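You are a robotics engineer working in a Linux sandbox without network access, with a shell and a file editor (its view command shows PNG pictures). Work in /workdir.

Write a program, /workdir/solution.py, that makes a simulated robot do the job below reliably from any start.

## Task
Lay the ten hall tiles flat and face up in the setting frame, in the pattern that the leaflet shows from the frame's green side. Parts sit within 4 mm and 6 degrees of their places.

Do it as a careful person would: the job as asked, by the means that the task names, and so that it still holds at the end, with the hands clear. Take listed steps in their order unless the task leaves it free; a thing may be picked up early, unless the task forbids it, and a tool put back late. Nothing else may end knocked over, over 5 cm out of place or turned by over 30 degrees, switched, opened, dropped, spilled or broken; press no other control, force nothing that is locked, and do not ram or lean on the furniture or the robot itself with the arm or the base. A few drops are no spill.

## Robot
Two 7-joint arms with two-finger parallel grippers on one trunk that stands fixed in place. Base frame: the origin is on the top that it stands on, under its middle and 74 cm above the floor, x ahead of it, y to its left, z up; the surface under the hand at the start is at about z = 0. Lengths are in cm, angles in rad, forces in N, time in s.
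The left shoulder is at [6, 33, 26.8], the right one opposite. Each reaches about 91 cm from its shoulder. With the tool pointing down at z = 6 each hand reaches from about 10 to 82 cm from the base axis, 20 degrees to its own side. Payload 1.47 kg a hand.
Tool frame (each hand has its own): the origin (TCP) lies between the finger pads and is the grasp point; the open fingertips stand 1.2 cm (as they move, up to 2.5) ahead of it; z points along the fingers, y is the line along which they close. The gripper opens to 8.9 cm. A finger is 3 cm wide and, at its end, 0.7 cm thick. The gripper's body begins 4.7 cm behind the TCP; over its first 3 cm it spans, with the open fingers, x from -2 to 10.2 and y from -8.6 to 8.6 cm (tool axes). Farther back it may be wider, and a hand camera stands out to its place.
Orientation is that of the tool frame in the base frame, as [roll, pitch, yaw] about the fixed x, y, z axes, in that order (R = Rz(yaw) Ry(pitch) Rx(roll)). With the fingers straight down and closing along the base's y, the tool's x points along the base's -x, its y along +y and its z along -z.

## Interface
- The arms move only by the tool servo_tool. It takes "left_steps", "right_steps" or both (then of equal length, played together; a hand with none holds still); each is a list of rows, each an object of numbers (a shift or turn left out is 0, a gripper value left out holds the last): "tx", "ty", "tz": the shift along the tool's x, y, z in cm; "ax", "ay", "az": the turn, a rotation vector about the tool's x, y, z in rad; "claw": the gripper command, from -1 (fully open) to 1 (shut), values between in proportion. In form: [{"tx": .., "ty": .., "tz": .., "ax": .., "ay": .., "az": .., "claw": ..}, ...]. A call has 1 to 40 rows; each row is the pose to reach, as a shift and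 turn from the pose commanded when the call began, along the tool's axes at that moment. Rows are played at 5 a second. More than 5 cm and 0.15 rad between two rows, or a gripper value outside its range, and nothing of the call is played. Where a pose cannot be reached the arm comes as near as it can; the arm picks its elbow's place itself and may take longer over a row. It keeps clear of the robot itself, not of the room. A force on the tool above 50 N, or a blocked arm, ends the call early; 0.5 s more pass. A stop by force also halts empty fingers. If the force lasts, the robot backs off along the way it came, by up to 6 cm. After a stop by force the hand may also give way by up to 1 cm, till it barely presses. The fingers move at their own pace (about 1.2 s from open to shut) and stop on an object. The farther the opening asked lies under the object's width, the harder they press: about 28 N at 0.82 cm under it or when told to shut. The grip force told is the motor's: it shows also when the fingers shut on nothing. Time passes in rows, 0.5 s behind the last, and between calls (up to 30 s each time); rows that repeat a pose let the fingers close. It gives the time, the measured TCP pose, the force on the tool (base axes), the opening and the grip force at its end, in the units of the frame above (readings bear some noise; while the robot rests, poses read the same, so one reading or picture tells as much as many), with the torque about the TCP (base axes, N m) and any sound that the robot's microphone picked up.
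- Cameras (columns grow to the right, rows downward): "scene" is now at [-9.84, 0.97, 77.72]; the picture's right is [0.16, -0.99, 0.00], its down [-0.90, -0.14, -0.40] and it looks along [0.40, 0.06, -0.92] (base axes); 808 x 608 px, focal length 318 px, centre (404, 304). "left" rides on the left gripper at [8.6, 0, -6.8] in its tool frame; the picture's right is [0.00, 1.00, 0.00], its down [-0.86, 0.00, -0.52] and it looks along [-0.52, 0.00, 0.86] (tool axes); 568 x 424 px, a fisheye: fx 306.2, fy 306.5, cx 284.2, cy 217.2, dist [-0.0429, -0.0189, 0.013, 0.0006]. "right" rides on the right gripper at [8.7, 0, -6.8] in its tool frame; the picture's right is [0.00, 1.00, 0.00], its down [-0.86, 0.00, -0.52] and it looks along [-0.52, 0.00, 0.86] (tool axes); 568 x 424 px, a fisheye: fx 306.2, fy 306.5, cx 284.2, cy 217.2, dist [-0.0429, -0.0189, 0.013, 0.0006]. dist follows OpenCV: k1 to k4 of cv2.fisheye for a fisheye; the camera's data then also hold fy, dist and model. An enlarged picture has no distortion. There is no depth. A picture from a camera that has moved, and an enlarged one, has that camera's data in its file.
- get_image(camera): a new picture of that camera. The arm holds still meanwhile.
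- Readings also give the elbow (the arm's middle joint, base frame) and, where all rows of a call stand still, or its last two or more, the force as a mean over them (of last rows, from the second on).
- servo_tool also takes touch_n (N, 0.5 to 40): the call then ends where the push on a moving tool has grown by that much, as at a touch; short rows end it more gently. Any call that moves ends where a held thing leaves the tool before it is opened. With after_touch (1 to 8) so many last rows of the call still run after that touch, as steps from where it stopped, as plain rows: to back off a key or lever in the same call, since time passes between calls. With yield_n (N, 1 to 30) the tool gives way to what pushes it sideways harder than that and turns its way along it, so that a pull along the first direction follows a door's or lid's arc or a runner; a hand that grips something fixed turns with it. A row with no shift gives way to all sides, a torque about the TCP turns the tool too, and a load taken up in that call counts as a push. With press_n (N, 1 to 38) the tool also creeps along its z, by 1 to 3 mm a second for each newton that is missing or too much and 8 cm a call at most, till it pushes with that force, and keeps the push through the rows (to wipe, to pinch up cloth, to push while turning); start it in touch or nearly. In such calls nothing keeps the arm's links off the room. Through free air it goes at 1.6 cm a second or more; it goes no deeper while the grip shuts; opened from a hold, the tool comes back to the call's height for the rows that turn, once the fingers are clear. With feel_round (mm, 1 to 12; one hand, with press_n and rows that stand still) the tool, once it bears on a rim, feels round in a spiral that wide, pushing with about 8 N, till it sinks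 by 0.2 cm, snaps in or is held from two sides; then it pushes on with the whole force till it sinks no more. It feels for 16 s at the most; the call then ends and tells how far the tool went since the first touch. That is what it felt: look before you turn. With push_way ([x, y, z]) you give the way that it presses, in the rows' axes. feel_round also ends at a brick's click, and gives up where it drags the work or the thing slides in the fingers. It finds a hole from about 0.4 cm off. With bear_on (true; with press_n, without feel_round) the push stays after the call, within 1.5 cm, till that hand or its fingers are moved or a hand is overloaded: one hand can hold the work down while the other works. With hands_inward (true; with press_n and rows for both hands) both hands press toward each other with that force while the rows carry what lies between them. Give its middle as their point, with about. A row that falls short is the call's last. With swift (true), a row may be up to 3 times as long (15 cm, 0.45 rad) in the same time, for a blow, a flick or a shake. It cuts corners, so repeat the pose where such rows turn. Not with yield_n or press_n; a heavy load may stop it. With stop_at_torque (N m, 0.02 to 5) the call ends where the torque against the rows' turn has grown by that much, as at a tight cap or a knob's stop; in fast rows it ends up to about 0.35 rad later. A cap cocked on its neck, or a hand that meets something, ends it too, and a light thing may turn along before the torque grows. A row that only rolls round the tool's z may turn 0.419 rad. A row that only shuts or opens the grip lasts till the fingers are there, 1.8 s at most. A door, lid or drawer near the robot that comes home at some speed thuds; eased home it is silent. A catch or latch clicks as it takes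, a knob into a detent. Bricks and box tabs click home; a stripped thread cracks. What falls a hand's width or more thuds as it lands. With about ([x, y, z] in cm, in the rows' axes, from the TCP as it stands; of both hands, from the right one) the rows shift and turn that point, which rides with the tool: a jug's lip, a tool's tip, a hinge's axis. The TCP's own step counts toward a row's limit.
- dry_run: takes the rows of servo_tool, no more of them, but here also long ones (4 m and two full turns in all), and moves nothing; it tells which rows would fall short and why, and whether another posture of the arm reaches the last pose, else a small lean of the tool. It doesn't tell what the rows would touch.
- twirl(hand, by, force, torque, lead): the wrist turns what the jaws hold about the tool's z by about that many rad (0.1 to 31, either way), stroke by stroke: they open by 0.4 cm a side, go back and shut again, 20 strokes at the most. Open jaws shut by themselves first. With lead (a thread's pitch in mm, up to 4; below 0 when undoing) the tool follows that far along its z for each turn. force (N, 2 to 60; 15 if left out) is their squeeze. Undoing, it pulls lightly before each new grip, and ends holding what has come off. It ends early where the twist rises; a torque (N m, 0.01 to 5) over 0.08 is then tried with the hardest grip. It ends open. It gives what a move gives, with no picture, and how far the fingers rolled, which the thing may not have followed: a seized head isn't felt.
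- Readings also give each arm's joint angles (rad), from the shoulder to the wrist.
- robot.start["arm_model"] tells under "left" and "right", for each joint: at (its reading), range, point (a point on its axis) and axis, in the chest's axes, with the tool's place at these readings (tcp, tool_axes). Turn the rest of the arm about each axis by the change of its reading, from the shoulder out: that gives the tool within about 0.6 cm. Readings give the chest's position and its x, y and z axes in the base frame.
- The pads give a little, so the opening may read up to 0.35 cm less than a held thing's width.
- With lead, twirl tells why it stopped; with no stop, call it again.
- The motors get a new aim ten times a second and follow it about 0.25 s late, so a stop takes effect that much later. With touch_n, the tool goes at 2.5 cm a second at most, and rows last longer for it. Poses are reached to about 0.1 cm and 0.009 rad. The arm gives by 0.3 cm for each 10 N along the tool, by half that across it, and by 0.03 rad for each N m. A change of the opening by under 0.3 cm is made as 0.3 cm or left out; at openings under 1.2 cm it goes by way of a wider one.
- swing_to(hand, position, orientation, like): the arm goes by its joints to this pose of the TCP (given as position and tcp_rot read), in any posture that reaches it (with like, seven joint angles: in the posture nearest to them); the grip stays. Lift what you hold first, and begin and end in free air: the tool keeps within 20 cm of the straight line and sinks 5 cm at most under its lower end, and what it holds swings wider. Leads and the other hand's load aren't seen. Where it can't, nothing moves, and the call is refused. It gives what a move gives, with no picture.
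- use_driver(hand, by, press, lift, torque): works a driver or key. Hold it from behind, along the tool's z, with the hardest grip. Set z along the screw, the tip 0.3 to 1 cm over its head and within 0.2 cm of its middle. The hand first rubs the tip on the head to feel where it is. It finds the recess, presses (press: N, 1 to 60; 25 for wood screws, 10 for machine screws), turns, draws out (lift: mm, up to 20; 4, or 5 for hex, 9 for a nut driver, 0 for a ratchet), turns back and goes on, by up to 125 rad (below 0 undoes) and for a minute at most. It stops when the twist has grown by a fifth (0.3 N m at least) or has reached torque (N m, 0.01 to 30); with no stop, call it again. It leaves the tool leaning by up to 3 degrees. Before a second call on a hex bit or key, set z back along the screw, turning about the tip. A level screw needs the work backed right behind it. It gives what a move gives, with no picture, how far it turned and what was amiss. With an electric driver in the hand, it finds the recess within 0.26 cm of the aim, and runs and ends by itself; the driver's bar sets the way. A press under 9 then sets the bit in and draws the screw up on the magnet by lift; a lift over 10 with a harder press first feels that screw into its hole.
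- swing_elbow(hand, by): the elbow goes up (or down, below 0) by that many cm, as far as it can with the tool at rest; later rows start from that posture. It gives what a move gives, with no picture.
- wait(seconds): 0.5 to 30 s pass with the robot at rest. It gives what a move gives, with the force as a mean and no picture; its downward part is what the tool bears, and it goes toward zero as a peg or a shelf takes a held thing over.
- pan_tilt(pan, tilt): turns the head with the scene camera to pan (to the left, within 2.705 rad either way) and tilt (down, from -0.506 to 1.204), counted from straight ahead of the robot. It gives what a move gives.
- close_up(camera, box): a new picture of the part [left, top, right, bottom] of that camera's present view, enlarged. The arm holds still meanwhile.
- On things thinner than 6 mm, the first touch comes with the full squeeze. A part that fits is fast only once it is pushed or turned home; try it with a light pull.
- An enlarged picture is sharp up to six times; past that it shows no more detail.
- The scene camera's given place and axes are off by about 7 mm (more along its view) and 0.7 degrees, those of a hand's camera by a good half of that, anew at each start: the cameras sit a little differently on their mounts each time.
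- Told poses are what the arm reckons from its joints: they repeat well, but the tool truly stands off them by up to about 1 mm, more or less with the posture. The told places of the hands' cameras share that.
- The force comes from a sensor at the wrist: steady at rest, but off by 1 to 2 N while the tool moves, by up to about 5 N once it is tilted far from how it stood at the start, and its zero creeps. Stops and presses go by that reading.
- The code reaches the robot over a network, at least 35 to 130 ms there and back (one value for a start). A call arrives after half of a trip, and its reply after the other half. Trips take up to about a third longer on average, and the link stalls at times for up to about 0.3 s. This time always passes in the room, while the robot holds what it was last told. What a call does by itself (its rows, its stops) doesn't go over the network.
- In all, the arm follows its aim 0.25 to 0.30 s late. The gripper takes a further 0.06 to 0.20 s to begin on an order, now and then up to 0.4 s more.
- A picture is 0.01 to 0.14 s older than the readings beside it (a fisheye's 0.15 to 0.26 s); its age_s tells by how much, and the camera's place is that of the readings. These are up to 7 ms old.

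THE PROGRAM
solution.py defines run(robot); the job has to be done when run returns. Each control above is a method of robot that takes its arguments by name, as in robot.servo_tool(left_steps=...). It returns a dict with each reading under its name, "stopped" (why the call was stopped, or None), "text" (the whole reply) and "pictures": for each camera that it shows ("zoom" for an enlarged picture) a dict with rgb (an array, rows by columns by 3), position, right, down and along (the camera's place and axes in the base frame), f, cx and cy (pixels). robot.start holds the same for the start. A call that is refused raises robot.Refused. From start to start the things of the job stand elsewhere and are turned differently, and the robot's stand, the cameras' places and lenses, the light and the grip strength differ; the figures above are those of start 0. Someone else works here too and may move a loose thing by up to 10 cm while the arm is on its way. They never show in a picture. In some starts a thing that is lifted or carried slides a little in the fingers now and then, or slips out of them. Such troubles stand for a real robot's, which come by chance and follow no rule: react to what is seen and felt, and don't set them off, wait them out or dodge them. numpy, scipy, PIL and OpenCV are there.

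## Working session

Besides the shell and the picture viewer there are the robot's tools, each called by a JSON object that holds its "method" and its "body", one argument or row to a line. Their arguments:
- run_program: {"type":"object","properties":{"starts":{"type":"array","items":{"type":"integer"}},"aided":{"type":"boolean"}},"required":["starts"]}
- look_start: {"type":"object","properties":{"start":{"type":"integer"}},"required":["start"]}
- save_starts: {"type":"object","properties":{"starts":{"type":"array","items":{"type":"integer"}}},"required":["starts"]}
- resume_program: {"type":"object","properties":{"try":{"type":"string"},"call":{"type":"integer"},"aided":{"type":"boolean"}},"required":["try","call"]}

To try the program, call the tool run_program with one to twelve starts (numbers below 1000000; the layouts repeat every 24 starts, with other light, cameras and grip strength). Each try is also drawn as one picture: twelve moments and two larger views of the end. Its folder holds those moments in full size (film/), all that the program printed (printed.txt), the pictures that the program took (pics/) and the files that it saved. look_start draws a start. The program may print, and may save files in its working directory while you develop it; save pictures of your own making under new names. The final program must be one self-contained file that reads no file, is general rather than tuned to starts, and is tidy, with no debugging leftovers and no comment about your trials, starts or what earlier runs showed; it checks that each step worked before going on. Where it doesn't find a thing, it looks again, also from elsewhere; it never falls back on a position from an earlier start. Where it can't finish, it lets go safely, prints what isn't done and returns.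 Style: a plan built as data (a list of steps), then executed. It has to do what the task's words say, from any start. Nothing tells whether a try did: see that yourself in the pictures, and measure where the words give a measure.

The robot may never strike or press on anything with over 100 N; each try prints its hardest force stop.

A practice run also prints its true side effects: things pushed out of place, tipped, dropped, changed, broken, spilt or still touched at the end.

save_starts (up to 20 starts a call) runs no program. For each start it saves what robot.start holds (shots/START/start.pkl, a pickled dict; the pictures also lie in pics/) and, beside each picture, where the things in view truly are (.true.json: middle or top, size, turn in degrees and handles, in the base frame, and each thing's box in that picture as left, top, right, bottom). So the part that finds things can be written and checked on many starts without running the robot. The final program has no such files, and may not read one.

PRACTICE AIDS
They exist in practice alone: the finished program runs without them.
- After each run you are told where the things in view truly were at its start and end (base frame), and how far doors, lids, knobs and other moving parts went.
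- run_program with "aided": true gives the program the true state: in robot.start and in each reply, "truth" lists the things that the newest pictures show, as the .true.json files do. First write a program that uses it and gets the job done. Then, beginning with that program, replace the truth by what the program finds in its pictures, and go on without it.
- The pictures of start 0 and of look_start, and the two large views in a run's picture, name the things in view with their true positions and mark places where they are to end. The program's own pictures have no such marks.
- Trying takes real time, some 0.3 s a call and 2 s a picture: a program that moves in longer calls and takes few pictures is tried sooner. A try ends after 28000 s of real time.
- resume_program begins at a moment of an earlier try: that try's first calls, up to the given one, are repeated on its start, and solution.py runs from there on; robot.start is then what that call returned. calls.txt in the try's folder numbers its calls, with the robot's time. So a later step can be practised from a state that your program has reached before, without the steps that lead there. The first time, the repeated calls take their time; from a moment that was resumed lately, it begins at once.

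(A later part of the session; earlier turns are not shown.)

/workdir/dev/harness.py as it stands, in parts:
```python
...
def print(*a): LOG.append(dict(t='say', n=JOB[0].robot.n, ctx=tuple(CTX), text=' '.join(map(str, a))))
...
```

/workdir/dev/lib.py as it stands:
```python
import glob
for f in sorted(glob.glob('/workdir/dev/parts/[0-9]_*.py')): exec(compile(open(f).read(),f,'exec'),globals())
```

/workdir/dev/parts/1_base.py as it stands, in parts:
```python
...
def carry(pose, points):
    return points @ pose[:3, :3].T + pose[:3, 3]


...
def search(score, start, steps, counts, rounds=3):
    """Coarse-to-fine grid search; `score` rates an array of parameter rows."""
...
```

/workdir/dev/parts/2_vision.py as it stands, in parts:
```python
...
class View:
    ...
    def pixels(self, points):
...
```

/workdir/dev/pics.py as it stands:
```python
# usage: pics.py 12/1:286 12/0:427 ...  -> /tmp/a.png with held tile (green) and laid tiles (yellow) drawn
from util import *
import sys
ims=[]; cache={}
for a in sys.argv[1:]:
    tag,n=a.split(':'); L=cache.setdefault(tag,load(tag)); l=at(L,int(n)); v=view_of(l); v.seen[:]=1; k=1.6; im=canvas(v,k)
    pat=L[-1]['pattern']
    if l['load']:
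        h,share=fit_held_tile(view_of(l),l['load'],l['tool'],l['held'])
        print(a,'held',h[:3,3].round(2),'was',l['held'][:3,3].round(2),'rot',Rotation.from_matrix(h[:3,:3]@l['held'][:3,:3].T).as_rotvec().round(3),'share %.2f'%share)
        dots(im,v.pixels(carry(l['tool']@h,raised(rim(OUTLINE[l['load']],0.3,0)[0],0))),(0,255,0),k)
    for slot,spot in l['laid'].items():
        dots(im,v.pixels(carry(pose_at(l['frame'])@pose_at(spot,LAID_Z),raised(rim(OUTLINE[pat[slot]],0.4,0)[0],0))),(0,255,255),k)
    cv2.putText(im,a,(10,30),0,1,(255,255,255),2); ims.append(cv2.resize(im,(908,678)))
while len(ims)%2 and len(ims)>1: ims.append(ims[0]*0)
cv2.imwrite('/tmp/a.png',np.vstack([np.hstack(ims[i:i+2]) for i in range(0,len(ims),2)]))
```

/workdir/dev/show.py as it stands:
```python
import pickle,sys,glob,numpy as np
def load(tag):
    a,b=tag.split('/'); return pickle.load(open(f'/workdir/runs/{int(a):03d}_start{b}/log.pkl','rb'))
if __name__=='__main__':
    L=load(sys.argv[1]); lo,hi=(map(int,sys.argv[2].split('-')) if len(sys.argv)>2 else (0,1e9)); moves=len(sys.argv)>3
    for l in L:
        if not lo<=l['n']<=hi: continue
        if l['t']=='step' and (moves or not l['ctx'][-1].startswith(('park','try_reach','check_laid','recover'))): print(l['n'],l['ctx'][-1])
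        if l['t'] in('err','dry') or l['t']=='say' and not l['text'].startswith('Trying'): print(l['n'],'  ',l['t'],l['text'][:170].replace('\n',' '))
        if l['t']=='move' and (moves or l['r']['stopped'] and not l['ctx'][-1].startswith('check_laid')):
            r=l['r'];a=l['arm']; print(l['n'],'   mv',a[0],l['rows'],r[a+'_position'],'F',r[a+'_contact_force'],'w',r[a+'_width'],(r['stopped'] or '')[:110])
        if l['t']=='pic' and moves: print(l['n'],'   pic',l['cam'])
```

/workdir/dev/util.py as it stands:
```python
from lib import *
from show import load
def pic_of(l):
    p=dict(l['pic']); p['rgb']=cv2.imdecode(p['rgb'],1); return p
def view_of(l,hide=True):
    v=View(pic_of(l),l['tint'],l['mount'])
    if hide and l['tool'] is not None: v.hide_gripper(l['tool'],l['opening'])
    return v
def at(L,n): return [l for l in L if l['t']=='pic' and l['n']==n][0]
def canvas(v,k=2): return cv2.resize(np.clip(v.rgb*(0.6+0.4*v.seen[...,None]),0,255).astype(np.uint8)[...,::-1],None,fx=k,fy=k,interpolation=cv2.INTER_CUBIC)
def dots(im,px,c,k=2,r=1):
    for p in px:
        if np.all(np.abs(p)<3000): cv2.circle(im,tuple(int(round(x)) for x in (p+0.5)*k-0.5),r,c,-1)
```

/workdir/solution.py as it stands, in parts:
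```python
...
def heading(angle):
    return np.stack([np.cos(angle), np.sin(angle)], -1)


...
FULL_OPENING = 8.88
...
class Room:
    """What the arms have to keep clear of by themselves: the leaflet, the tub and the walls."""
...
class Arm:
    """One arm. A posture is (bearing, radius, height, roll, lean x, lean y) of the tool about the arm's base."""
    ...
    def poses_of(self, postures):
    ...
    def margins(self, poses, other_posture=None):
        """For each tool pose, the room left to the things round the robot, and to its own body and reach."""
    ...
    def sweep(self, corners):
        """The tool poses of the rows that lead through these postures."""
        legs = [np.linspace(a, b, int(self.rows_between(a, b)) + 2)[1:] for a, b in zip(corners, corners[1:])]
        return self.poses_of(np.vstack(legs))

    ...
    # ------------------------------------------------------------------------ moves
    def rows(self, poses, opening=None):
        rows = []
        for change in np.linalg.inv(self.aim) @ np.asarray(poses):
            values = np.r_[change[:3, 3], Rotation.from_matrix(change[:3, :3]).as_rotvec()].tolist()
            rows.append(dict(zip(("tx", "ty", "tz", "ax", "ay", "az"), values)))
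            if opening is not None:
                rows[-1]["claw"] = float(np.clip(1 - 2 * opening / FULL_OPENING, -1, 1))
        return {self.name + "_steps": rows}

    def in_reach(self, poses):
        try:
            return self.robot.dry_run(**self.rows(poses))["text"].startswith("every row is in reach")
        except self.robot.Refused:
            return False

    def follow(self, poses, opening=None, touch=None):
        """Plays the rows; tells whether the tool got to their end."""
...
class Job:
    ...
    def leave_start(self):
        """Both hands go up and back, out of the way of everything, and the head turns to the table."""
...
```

View /tmp/a.png

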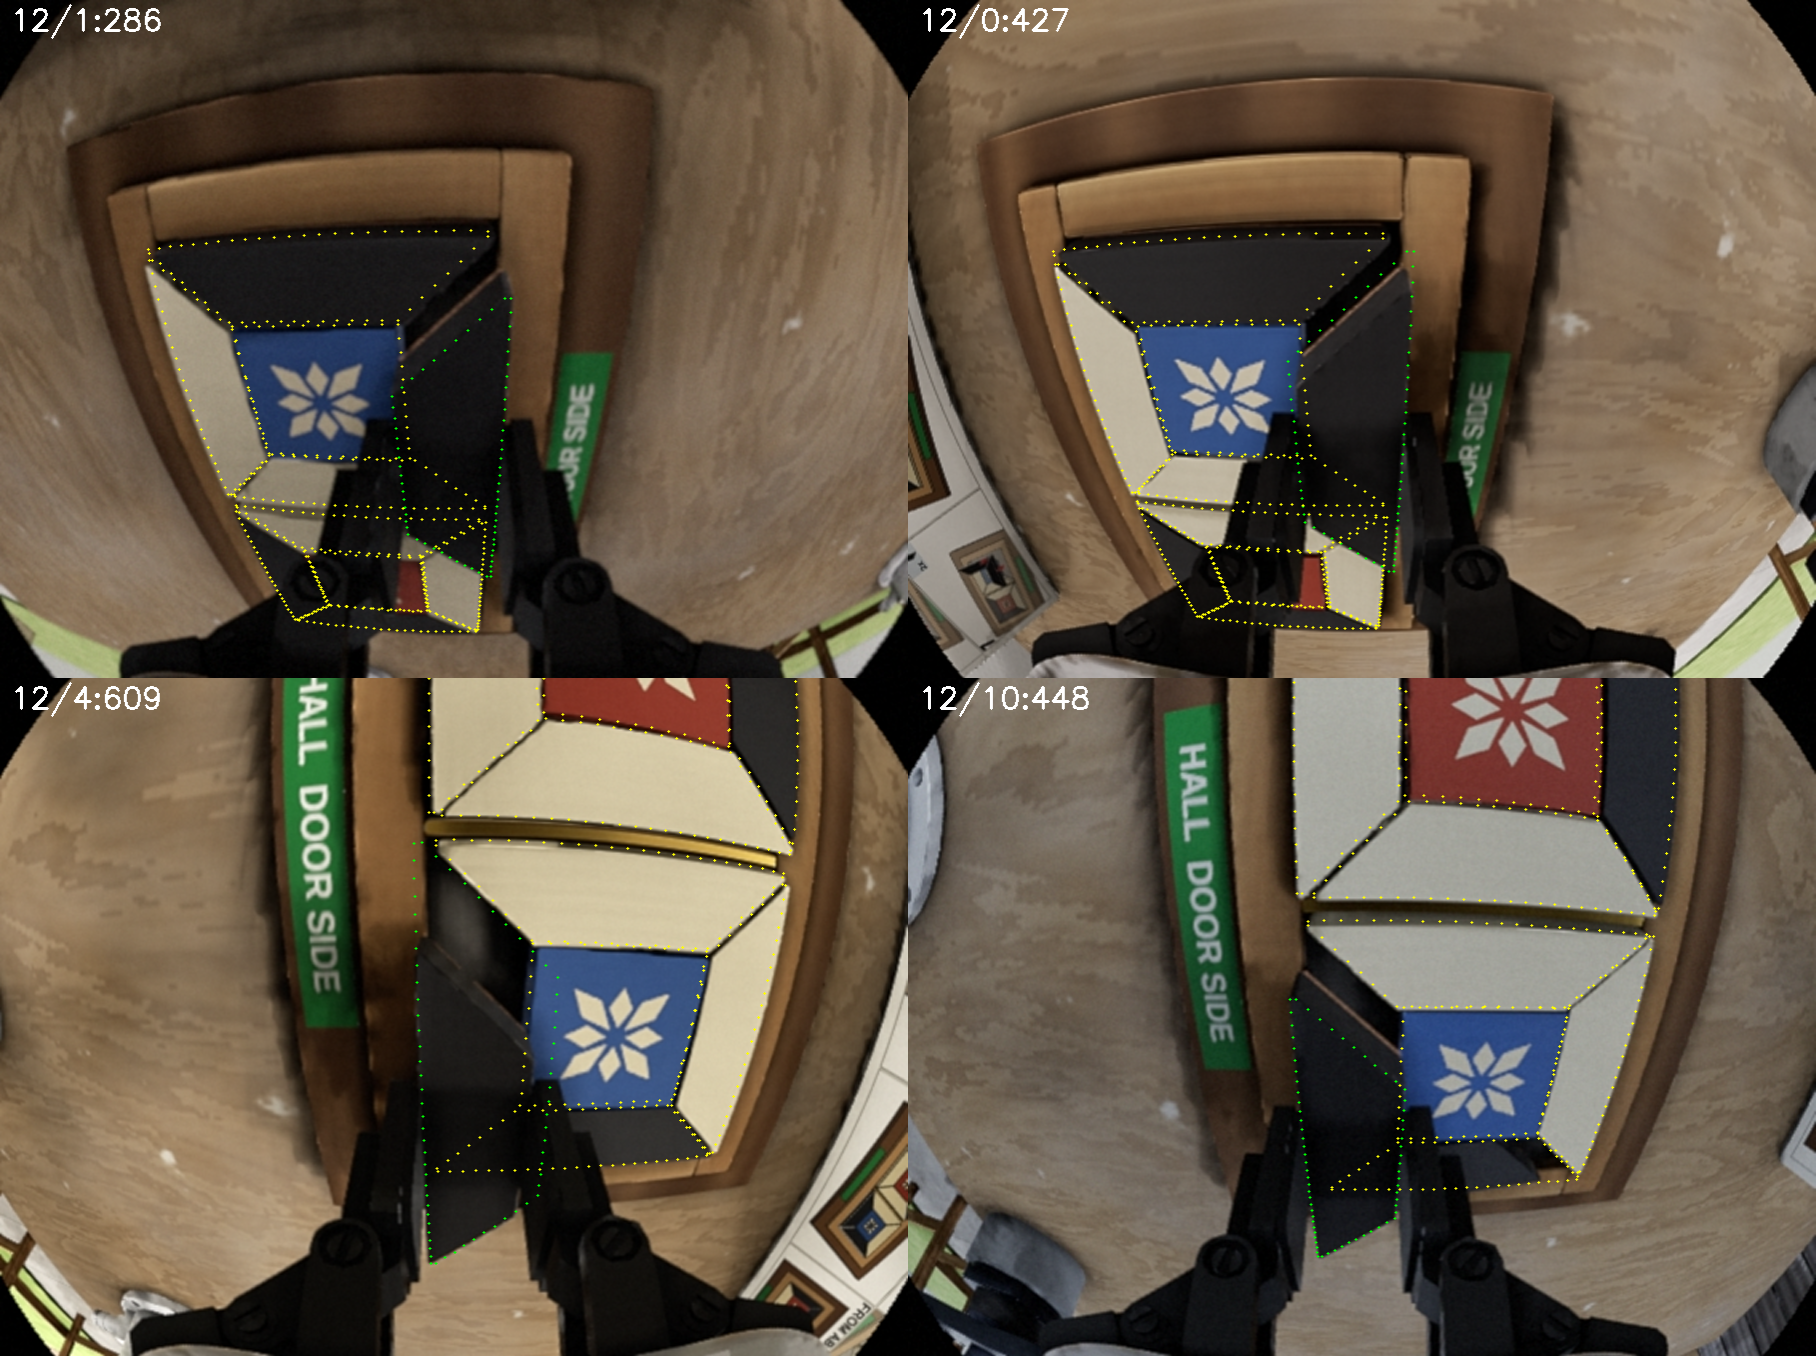

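```bash
cd /workdir/dev; cat > t17.py <<'E'
from util import *
import pickle
np.set_printoptions(suppress=True,linewidth=200,precision=0,sign=' ')
D=pickle.load(open('held12.pkl','rb')); ims=[]
for s,l,t in D:
    if (s,l['n']) in ((0,455),(4,307),(4,447),(10,297),(1,286),(6,240),(13,258),(8,227)):
        v=view_of(l); pose=l['tool']@l['held']
        c=v.pixels(carry(l['tool'],np.array([3.0,0,2.5]))).astype(int)
        ims.append(cv2.resize(np.clip(v.rgb[c[1]-70:c[1]+150,c[0]-60:c[0]+60,::-1]*(2 if l['load']=='black' else 1),0,255).astype(np.uint8),None,fx=2,fy=2,interpolation=cv2.INTER_CUBIC))
        if s in(0,4):
            col=v.rgb[c[1]-25:c[1]+12,c[0]]
            print(s,l['load'],v.tint*100); print(col[::2].T)
cv2.imwrite('/tmp/a.png',np.hstack(ims))
E
python3 t17.py
```

```text
0 black [ 16.  23.]
[[  84.  160.   70.   54.   55.   53.   53.   53.   53.   55.   43.   36.   36.   35.   36.   36.   37.   34.   34.]
 [  63.  132.   56.   49.   52.   49.   49.   49.   49.   52.   40.   33.   34.   34.   34.   34.   34.   32.   32.]
 [  48.  114.   49.   48.   51.   49.   49.   49.   49.   51.   40.   33.   34.   34.   35.   34.   34.   32.   33.]]
4 cream [ 18.  27.]
[[ 156.  116.   98.  113.  117.  120.  119.  120.  124.  125.  126.  142.  208.  243.  242.  238.  239.  237.  236.]
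 [ 127.   92.   76.   97.  103.  106.  105.  106.  111.  111.  111.  128.  193.  230.  229.  225.  226.  224.  223.]
 [  95.   63.   53.   73.   77.   80.   79.   80.   83.   82.   82.   96.  158.  192.  192.  186.  188.  186.  185.]]
4 cream [ 18.  26.]
[[  92.   90.   90.   93.   89.   95.   92.   87.  107.  166.  182.  180.  180.  179.  177.  178.  176.  177.  177.]
 [  78.   77.   77.   78.   76.   82.   78.   74.   94.  153.  168.  167.  168.  167.  164.  164.  163.  166.  163.]
 [  58.   58.   56.   58.   55.   61.   58.   54.   73.  126.  139.  138.  139.  139.  135.  135.  133.  136.  135.]]
```

View /tmp/a.png

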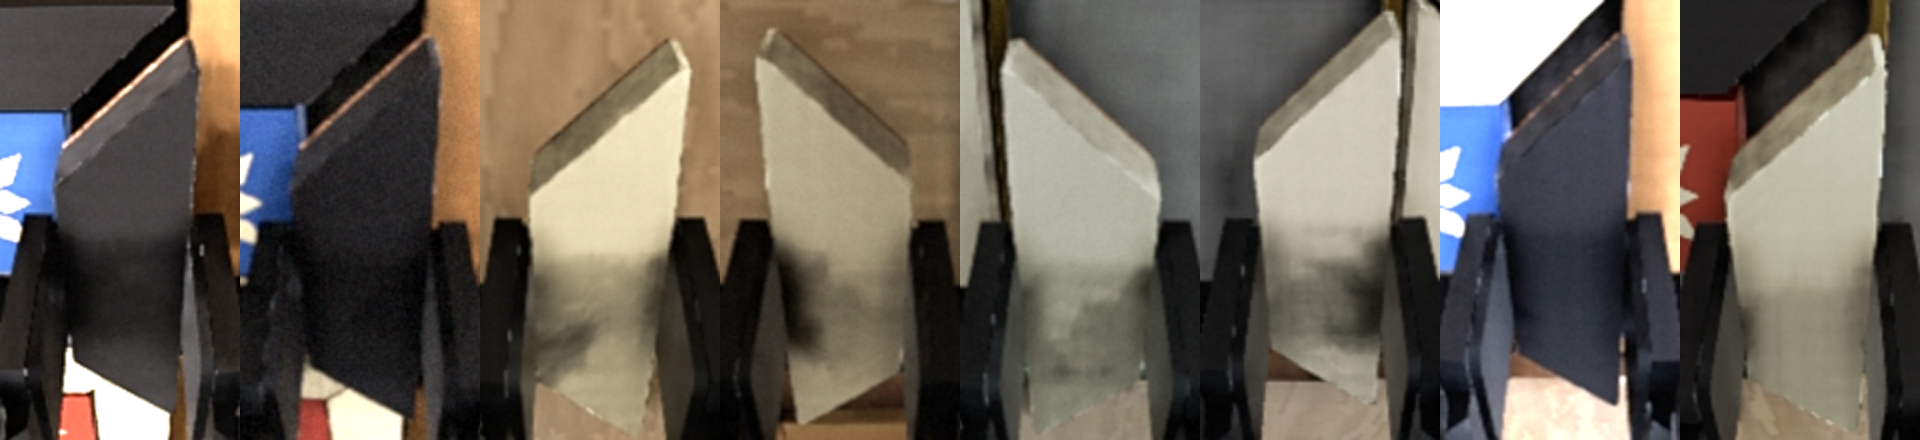

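```bash
cd /workdir/dev; python3 - <<'E'
p='parts/3_motion.py'; s=open(p).read()
a=s.index('    def rows(self'); b=s.index('    def in_reach')
s=s[:a]+'''    def rows(self, poses, opening=None):
        rows, last = [], np.zeros(3)
        for change in np.linalg.inv(self.aim) @ np.asarray(poses):
            turn = Rotation.from_matrix(change[:3, :3]).as_rotvec()
            the_long_way = turn * (1 - 2 * np.pi / max(np.linalg.norm(turn), 1e-9))
            last = min((turn, the_long_way), key=lambda vector: np.linalg.norm(vector - last))
            rows.append(dict(zip(("tx", "ty", "tz", "ax", "ay", "az"), np.r_[change[:3, 3], last].tolist())))
            if opening is not None:
                rows[-1]["claw"] = float(np.clip(1 - 2 * opening / FULL_OPENING, -1, 1))
        return {self.name + "_steps": rows}

'''+s[b:]
s=s.replace("last = min((turn, the_long_way), key=lambda vector: np.linalg.norm(vector - last))","last = the_long_way if turn @ last < -2 else turn")
open(p,'w').write(s)
E
cat parts/[0-9]_*.py > ../solution.py; cat >> ../solution.py <<'E'

import re,pickle
def run(robot):
    job=Job(robot); job.leave_start(); a=job.arms[0]
    p0=np.array([-0.7,40,15,-2.0,0,0]); p1=np.array([-0.7,40,15,2.0,0,0])
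    print(a.follow(a.sweep([a.posture,p0])), a.follow(a.sweep([p0,p1])), job.readings['left_joint angles'])
    p2=np.array([-0.7,40,12,0,0,0]); a.follow(a.sweep([p1,p2]))
    out=[]
    for name,c,angs in (('other',(6,-33),(-20,0,25,50,75,100)),('post',(0,0),(-60,-30,0,30,60)),('own',(6,33),(-90,-45,0,45))):
        for ang in angs:
            for roll in (-2.4,-1.6,-0.8,0,0.8,1.6,2.4):
                for z in (3.4,8.4):
                    pts=np.array(c)+np.linspace(24,7,33)[:,None]*heading(np.radians(ang))-a.base
                    ps=np.array([(np.arctan2(y,x),np.hypot(x,y),z,roll,0,0) for x,y in pts])
                    first=ps[0].copy()
                    if name=='post': first[1]=max(first[1],24)
                    lead=np.linspace(p2,first,7)[1:]
                    poses=a.poses_of(np.vstack([lead,ps]))
                    try: t=robot.dry_run(**a.rows(poses,5.0))['text']
                    except robot.Refused as e: t='refused '+str(e)
                    out.append((name,ang,roll,z,poses,t))
    pickle.dump(out,open('rays.pkl','wb'))
E
```

```text
(no output)
```

{"method": "run_program", "body": {
  "starts": [0],
  "aided": true
}}

```text
start 0: the program ran to its end; ended at 39 s after 216 calls; force stops 0; side effects: none; picture: runs/014_start0/film.png
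truly, at the start (base frame, cm): tile setting frame middle [33.8, 0.6, 1.3], turned -89.0 degrees; red flower tile middle [41.4, -28.7, 0.8], turned -85.0 degrees; black mitred tile middle [13.2, 7.5, 0.8], turned -152.0 degrees; black mitred tile middle [21.2, -35.3, 0.8], turned 54.0 degrees; cream mitred tile middle [32.6, -20.1, 0.8], turned 150.0 degrees; cream mitred tile middle [31.0, 43.2, 0.8], turned 141.0 degrees; blue flower tile middle [19.6, 45.9, 0.8], turned -165.0 degrees; cream mitred tile middle [8.6, 24.3, 0.8], turned 173.0 degrees; cream mitred tile middle [14.2, -4.8, 0.8], turned 154.0 degrees; black mitred tile middle [36.0, 24.3, 0.8], turned 32.0 degrees; black mitred tile middle [13.7, -21.2, 0.8], turned 132.0 degrees; hall tile leaflet middle [62.0, -2.2, 13.3], turned -95.0 degrees; tile sealer tub middle [66.0, 57.0, 3.8], turned -76.0 degrees
truly, at the end (base frame, cm): tile setting frame middle [33.8, 0.6, 1.3], turned -89.0 degrees; red flower tile middle [41.4, -28.7, 0.8], turned -85.0 degrees; black mitred tile middle [13.2, 7.5, 0.8], turned -152.0 degrees; black mitred tile middle [21.2, -35.3, 0.8], turned 54.0 degrees; cream mitred tile middle [32.6, -20.1, 0.8], turned 150.0 degrees; cream mitred tile middle [31.0, 43.2, 0.8], turned 141.0 degrees; blue flower tile middle [19.6, 45.9, 0.8], turned -165.0 degrees; cream mitred tile middle [8.6, 24.3, 0.8], turned 173.0 degrees; cream mitred tile middle [14.2, -4.8, 0.8], turned 154.0 degrees; black mitred tile middle [36.0, 24.3, 0.8], turned 32.0 degrees; black mitred tile middle [13.7, -21.2, 0.8], turned 132.0 degrees; hall tile leaflet middle [62.0, -2.2, 13.3], turned -95.0 degrees
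True True [0.838, -0.126, -0.136, 2.419, -0.023, 0.845, 2.014]
```

```bash
cd /workdir/dev; cat ../runs/014_start0/printed.txt | head -5; cat > t18.py <<'E'
from util import *
import pickle,re,collections
st=pickle.load(open('/workdir/shots/0/start.pkl','rb')); room=Room()
a,b=[Arm(None,dict(st),n,room) for n in('left','right')]; a.other=b
R=pickle.load(open('/workdir/runs/014_start0/rays.pkl','rb')); T=collections.OrderedDict()
for name,ang,roll,z,poses,t in R:
    m=re.search(r'\(row (\d+): (.*?)[;(]',t)
    if not m: s='  ok    '
    else:
        i=int(m[1])-1; own=a.margins(poses)[1]
        why='O' if 'other' in m[2] else 'B' if 'body' in m[2] else 'S' if 'itself' in m[2] else 'J' if 'joint' in m[2] else '?'
        s='%s%4.1f/%+.1f'%(why,24-(i-6)*17/32 if i>=6 else 99,own[:i+1].min().clip(-9.9))
    T.setdefault((name,ang,z),[]).append(s)
for k,v in T.items(): print('%-18s'%str(k[0]+' %d %.0f'%k[1:]),' '.join(v))
E
python3 t18.py
```

```text
True True [0.838, -0.126, -0.136, 2.419, -0.023, 0.845, 2.014]
other -20 3        ?99.0/-9.9 ?99.0/-9.9 ?99.0/-9.9 ?99.0/-9.9 ?99.0/-9.9 ?99.0/-9.9 ?99.0/-9.9
other -20 8        ?99.0/-9.9 ?99.0/-9.9 ?99.0/-9.9 ?99.0/-9.9 ?99.0/-9.9 ?99.0/-9.9 ?99.0/-9.9
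other 0 3          B12.8/-1.5 B17.6/+0.0 B13.9/-0.0 B15.5/+1.6 O11.8/-2.1 O12.3/-1.6 B13.9/-0.0
other 0 8          B12.8/-1.5 B17.1/-0.6 B12.8/-0.7 B15.0/+1.3 O11.8/-1.7 B12.3/-1.2 B12.8/-0.7
other 25 3         B14.4/+0.5 B17.1/-0.6 B15.0/-0.4 B15.5/+1.6 B13.9/+0.0 B12.3/-1.6 B11.8/-2.1
other 25 8         B13.4/-0.1 B16.6/-1.1 B15.0/-0.5 B15.0/+1.3 B13.4/-0.1 B12.3/-1.2 B11.8/-1.7
other 50 3         B15.5/+1.6 B12.3/-1.6 B17.1/-0.9 B11.8/-2.1 B15.5/+1.6 B11.8/-2.1 B11.8/-2.1
other 50 8         B15.0/+1.1 B11.8/-1.7 B16.6/-1.4 B11.2/-2.2 B15.0/+1.2 B11.8/-1.7 B11.8/-1.7
other 75 3         B13.4/-2.1 B14.4/-0.3 B15.5/-0.7 B16.0/-1.0 B13.4/-0.5 B14.4/-0.3 O11.2/-2.6
other 75 8         B12.8/-2.1 B13.9/+0.4 B15.5/-0.7 B16.0/-1.0 O13.4/-0.1 B13.9/+0.4 O11.8/-1.7
other 100 3        O15.0/-7.4 B99.0/-7.4 B99.0/-7.4 B17.1/-7.4 O15.0/-7.4 B99.0/-7.4 B99.0/-7.4
other 100 8        B99.0/-4.8 O15.0/-4.5 O15.0/-4.5 B17.1/-4.5 O15.5/-4.5 O16.6/-4.5 O15.0/-4.5
post -60 3         B99.0/-0.3 B99.0/-0.3 B99.0/-3.8 B99.0/-1.5 B99.0/-0.3 B99.0/-0.3 B10.7/-4.8
post -60 8         B99.0/+0.1 B 7.5/-4.0 B99.0/-3.8 B99.0/-1.5 B99.0/-0.1 B 7.5/-4.3 B 9.1/-4.0
post -30 3         B11.2/-5.7 B 7.5/-5.0 B10.7/-2.4 B 9.7/-2.2 B 7.0/-4.0 B 7.5/-3.5 B10.7/-2.5
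post -30 8           ok       ok     B 8.6/-4.5 B 7.5/-4.3   ok       ok     B 8.6/-4.7
post 0 3           B 8.6/-2.9 B11.8/-5.6 B 9.1/-2.3 B10.7/-2.5 B 8.6/-2.4   ok     B 9.7/-2.0
post 0 8             ok     B10.7/-6.8   ok     B 8.6/-4.8   ok       ok     B 7.0/-4.2
post 30 3          B10.7/-2.1 B 7.5/-4.9 B10.2/-5.4 B10.2/-2.3 B10.2/-2.5 B 7.0/-4.0   ok    
post 30 8          B 8.6/-4.5   ok     B 7.5/-6.5 B 8.1/-4.1 B 8.6/-4.3   ok       ok    
post 60 3          J24.0/-9.9 J24.0/-9.9 J24.0/-9.9 B24.0/-9.9 B24.0/-9.9 B24.0/-9.9 B24.0/-9.9
post 60 8          J24.0/-9.9 B24.0/-9.9 J24.0/-9.9 J24.0/-9.9 J24.0/-9.9 J24.0/-9.9 J24.0/-9.9
own -90 3          B99.0/-2.3 B99.0/-5.2 B99.0/-6.1 B18.2/-9.9 B99.0/-2.3 B18.7/-6.8 B19.2/-2.5
own -90 8          J14.4/-9.9 J14.4/-9.9 B99.0/-6.1 J14.4/-9.9 J14.4/-9.9 J14.4/-9.9 J16.0/-9.9
own -45 3          B17.6/-9.9 B17.6/-9.9 B17.6/-9.9 B18.2/-9.9 B18.2/-9.9 B19.2/-2.5 B19.2/-2.5
own -45 8          J14.4/-9.9 B15.0/-9.9 J14.4/-9.9 J14.4/-9.9 J14.4/-9.9 B15.0/-9.9 J16.0/-9.9
own 0 3            B17.6/-9.9 B17.6/-9.9 B17.6/-9.9 B17.6/-9.9 B18.2/-9.9 B18.2/-9.9 B19.2/-2.5
own 0 8            J14.4/-9.9 B15.5/-9.9 J14.4/-9.9 J14.4/-9.9 J14.4/-9.9 B15.5/-9.9 J16.0/-9.9
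own 45 3           J16.6/-9.9 B17.6/-9.9 B17.6/-9.9 B17.6/-9.9 B17.6/-9.9 B18.2/-9.9 B19.2/-2.4
own 45 8           J14.4/-9.9 B15.5/-9.9 J14.4/-9.9 J14.4/-9.9 J14.4/-9.9 B15.5/-9.9 J16.0/-9.9
```

```bash
cd /workdir/dev; python3 - <<'E'
from show import load
import numpy as np
P=[];T=set()
for s in (0,1,2,4,5,6,7,8,10,13,14,15):
    for l in load(f'12/{s}'):
        if l['t']=='say' and ' pat ' in l['text']: P.append((float(l['text'].split()[-1]),s,l['text'].split()[-2]))
        if l['t']=='move' and l['r']['stopped']: T.add(l['r']['stopped'].split('):')[-1][:260])
P.sort(); print(len(P),P[:6],P[-8:]); print(np.percentile([p[0] for p in P],[5,50,95]))
for t in list(T)[:5]: print('*',t)
E
python3 pics.py 12/14:126 12/10:929
```

```text
85 [(0.02, 1, 'True'), (0.03, 1, 'True'), (0.03, 4, 'True'), (0.03, 7, 'True'), (0.03, 10, 'True'), (0.03, 13, 'True')] [(0.11, 6, 'True'), (0.12, 6, 'True'), (0.12, 6, 'True'), (0.12, 6, 'True'), (0.12, 6, 'True'), (0.14, 6, 'True'), (0.15, 4, 'True'), (0.59, 10, 'True')]
[0.03 0.06 0.12]
*  the held thing left the tool; the commanded pose is now the measured one
*  the force on the tool changed by as much as was asked; the commanded pose now lies on the row's line, as far along as the tool got
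*  the force on the tool passed its limit at 50 N (the readings are from after the stop); the commanded pose is now the measured oneTraceback (most recent call last):
  File "/workdir/dev/pics.py", line 6, in <module>
    tag,n=a.split(':'); L=cache.setdefault(tag,load(tag)); l=at(L,int(n)); v=view_of(l); v.seen[:]=1; k=1.6; im=canvas(v,k)
                                                             ~~^^^^^^^^^^
  File "/workdir/dev/util.py", line 9, in at
    def at(L,n): return [l for l in L if l['t']=='pic' and l['n']==n][0]
                        ~~~~~~~~~~~~~~~~~~~~~~~~~~~~~~~~~~~~~~~~~~~~~^^^
IndexError: list index out of range
```

View /workdir/runs/012_start10/film.png

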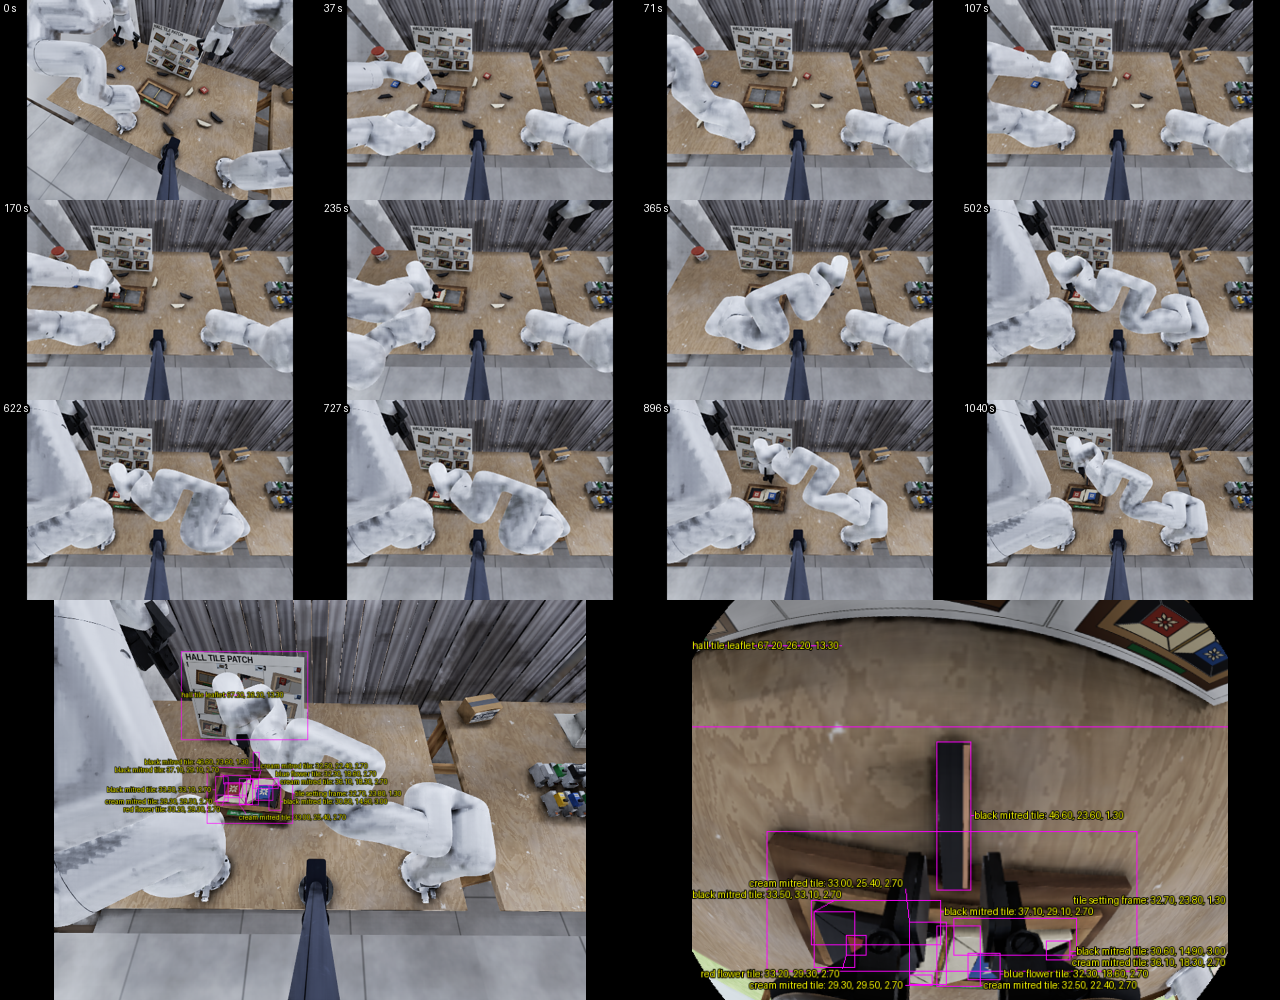

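```bash
cd /workdir/dev; python3 show.py 12/10 916-930 m | cut -c1-170;  python3 show.py 12/4 | grep -B1 -A2 "passed its"| cut -c1-150; python3 - <<'E'
from show import load
for l in load('12/10'):
    if l['t']=='pic' and 900<l['n']<935: print(l['n'],l['held'] is not None and l['held'][:3,3].round(2),[(t['centre'],t['tilt'],t['size']) for t in l['truth'] if 'black' in t['name']][2])
E
```

```text
916    mv r 6 [28.53, 19.21, 7.67] F [-0.7, -0.6, 0.6] w 2.48 stopped in row 3 (right hand): the force on the tool changed by as much as was asked; the commanded pose now
917    mv r 1 [28.44, 19.18, 8.73] F [-0.7, -0.3, -0.6] w 2.48 
917    err the tile does not go into the near slot of the right bay
917 recover 
917 put_down r [47.0, 21.5, 0.0]
919    mv r 13 [46.39, 21.63, 8.74] F [-1.4, -0.4, -0.6] w 2.48 
920    mv r 0 [46.42, 21.59, 8.77] F [-0.9, -0.4, -0.5] w 2.48 
921    pic right
922    mv r 2 [46.56, 21.69, 5.69] F [-0.8, -0.5, -0.5] w 2.48 
923    mv r 6 [46.57, 21.67, 5.25] F [-0.8, -0.7, 0.8] w 2.48 stopped in row 4 (right hand): the force on the tool changed by as much as was asked; the commanded pose now
924    mv r 2 [46.56, 21.67, 5.25] F [-0.8, -0.4, 0.3] w 3.19 
925    mv r 3 [46.51, 21.69, 10.23] F [-0.9, -0.4, 0.1] w 3.19 
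925 try_reach right-near r/180/0.0
925 park l
926 take black(47,21) r/180/0.0
926 park l
928    mv r 1 [46.96, 21.44, 8.5] F [-0.6, -0.4, 0.2] w 4.92 
929    mv r 0 [46.95, 21.45, 8.5] F [-0.8, -0.2, 0.1] w 4.92 
930    pic right
930    err the black tile lies otherwise than it seemed
930 recover 
930 try_reach right-near r/180/0.0
930 park l
288    mv r 10 [44.21, -32.54, 4.13] F [0.0, -0.3, 0.4] w 0.0 stopped in row 9 (right hand): the force on the tool changed by as much as was asked; th
289    mv r 6 [43.33, -30.54, 4.16] F [0.3, -0.6, -0.1] w 0.0 stopped in row 5 (right hand): the force on the tool passed its limit at 50 N (the readi
291 take cream(43,-31) r/0/0.0
299 set_in right-left r/0/0.0
904 [-0.49 -0.05  2.08] ([28.5, 18.8, 6.0], 1, [9.8, 2.5, 1.6])
909 [-0.49 -0.05  2.11] ([28.3, 19.2, 5.9], 1, [9.8, 2.5, 1.6])
914 [-0.51 -0.05  2.1 ] ([28.2, 18.9, 6.0], 1, [9.8, 2.5, 1.6])
921 [-0.53 -0.03  2.1 ] ([46.5, 21.6, 6.1], 1, [9.8, 2.5, 1.6])
930 [-0.44 -0.04  2.04] ([46.6, 23.2, 1.3], 90, [9.8, 2.5, 1.6])
```

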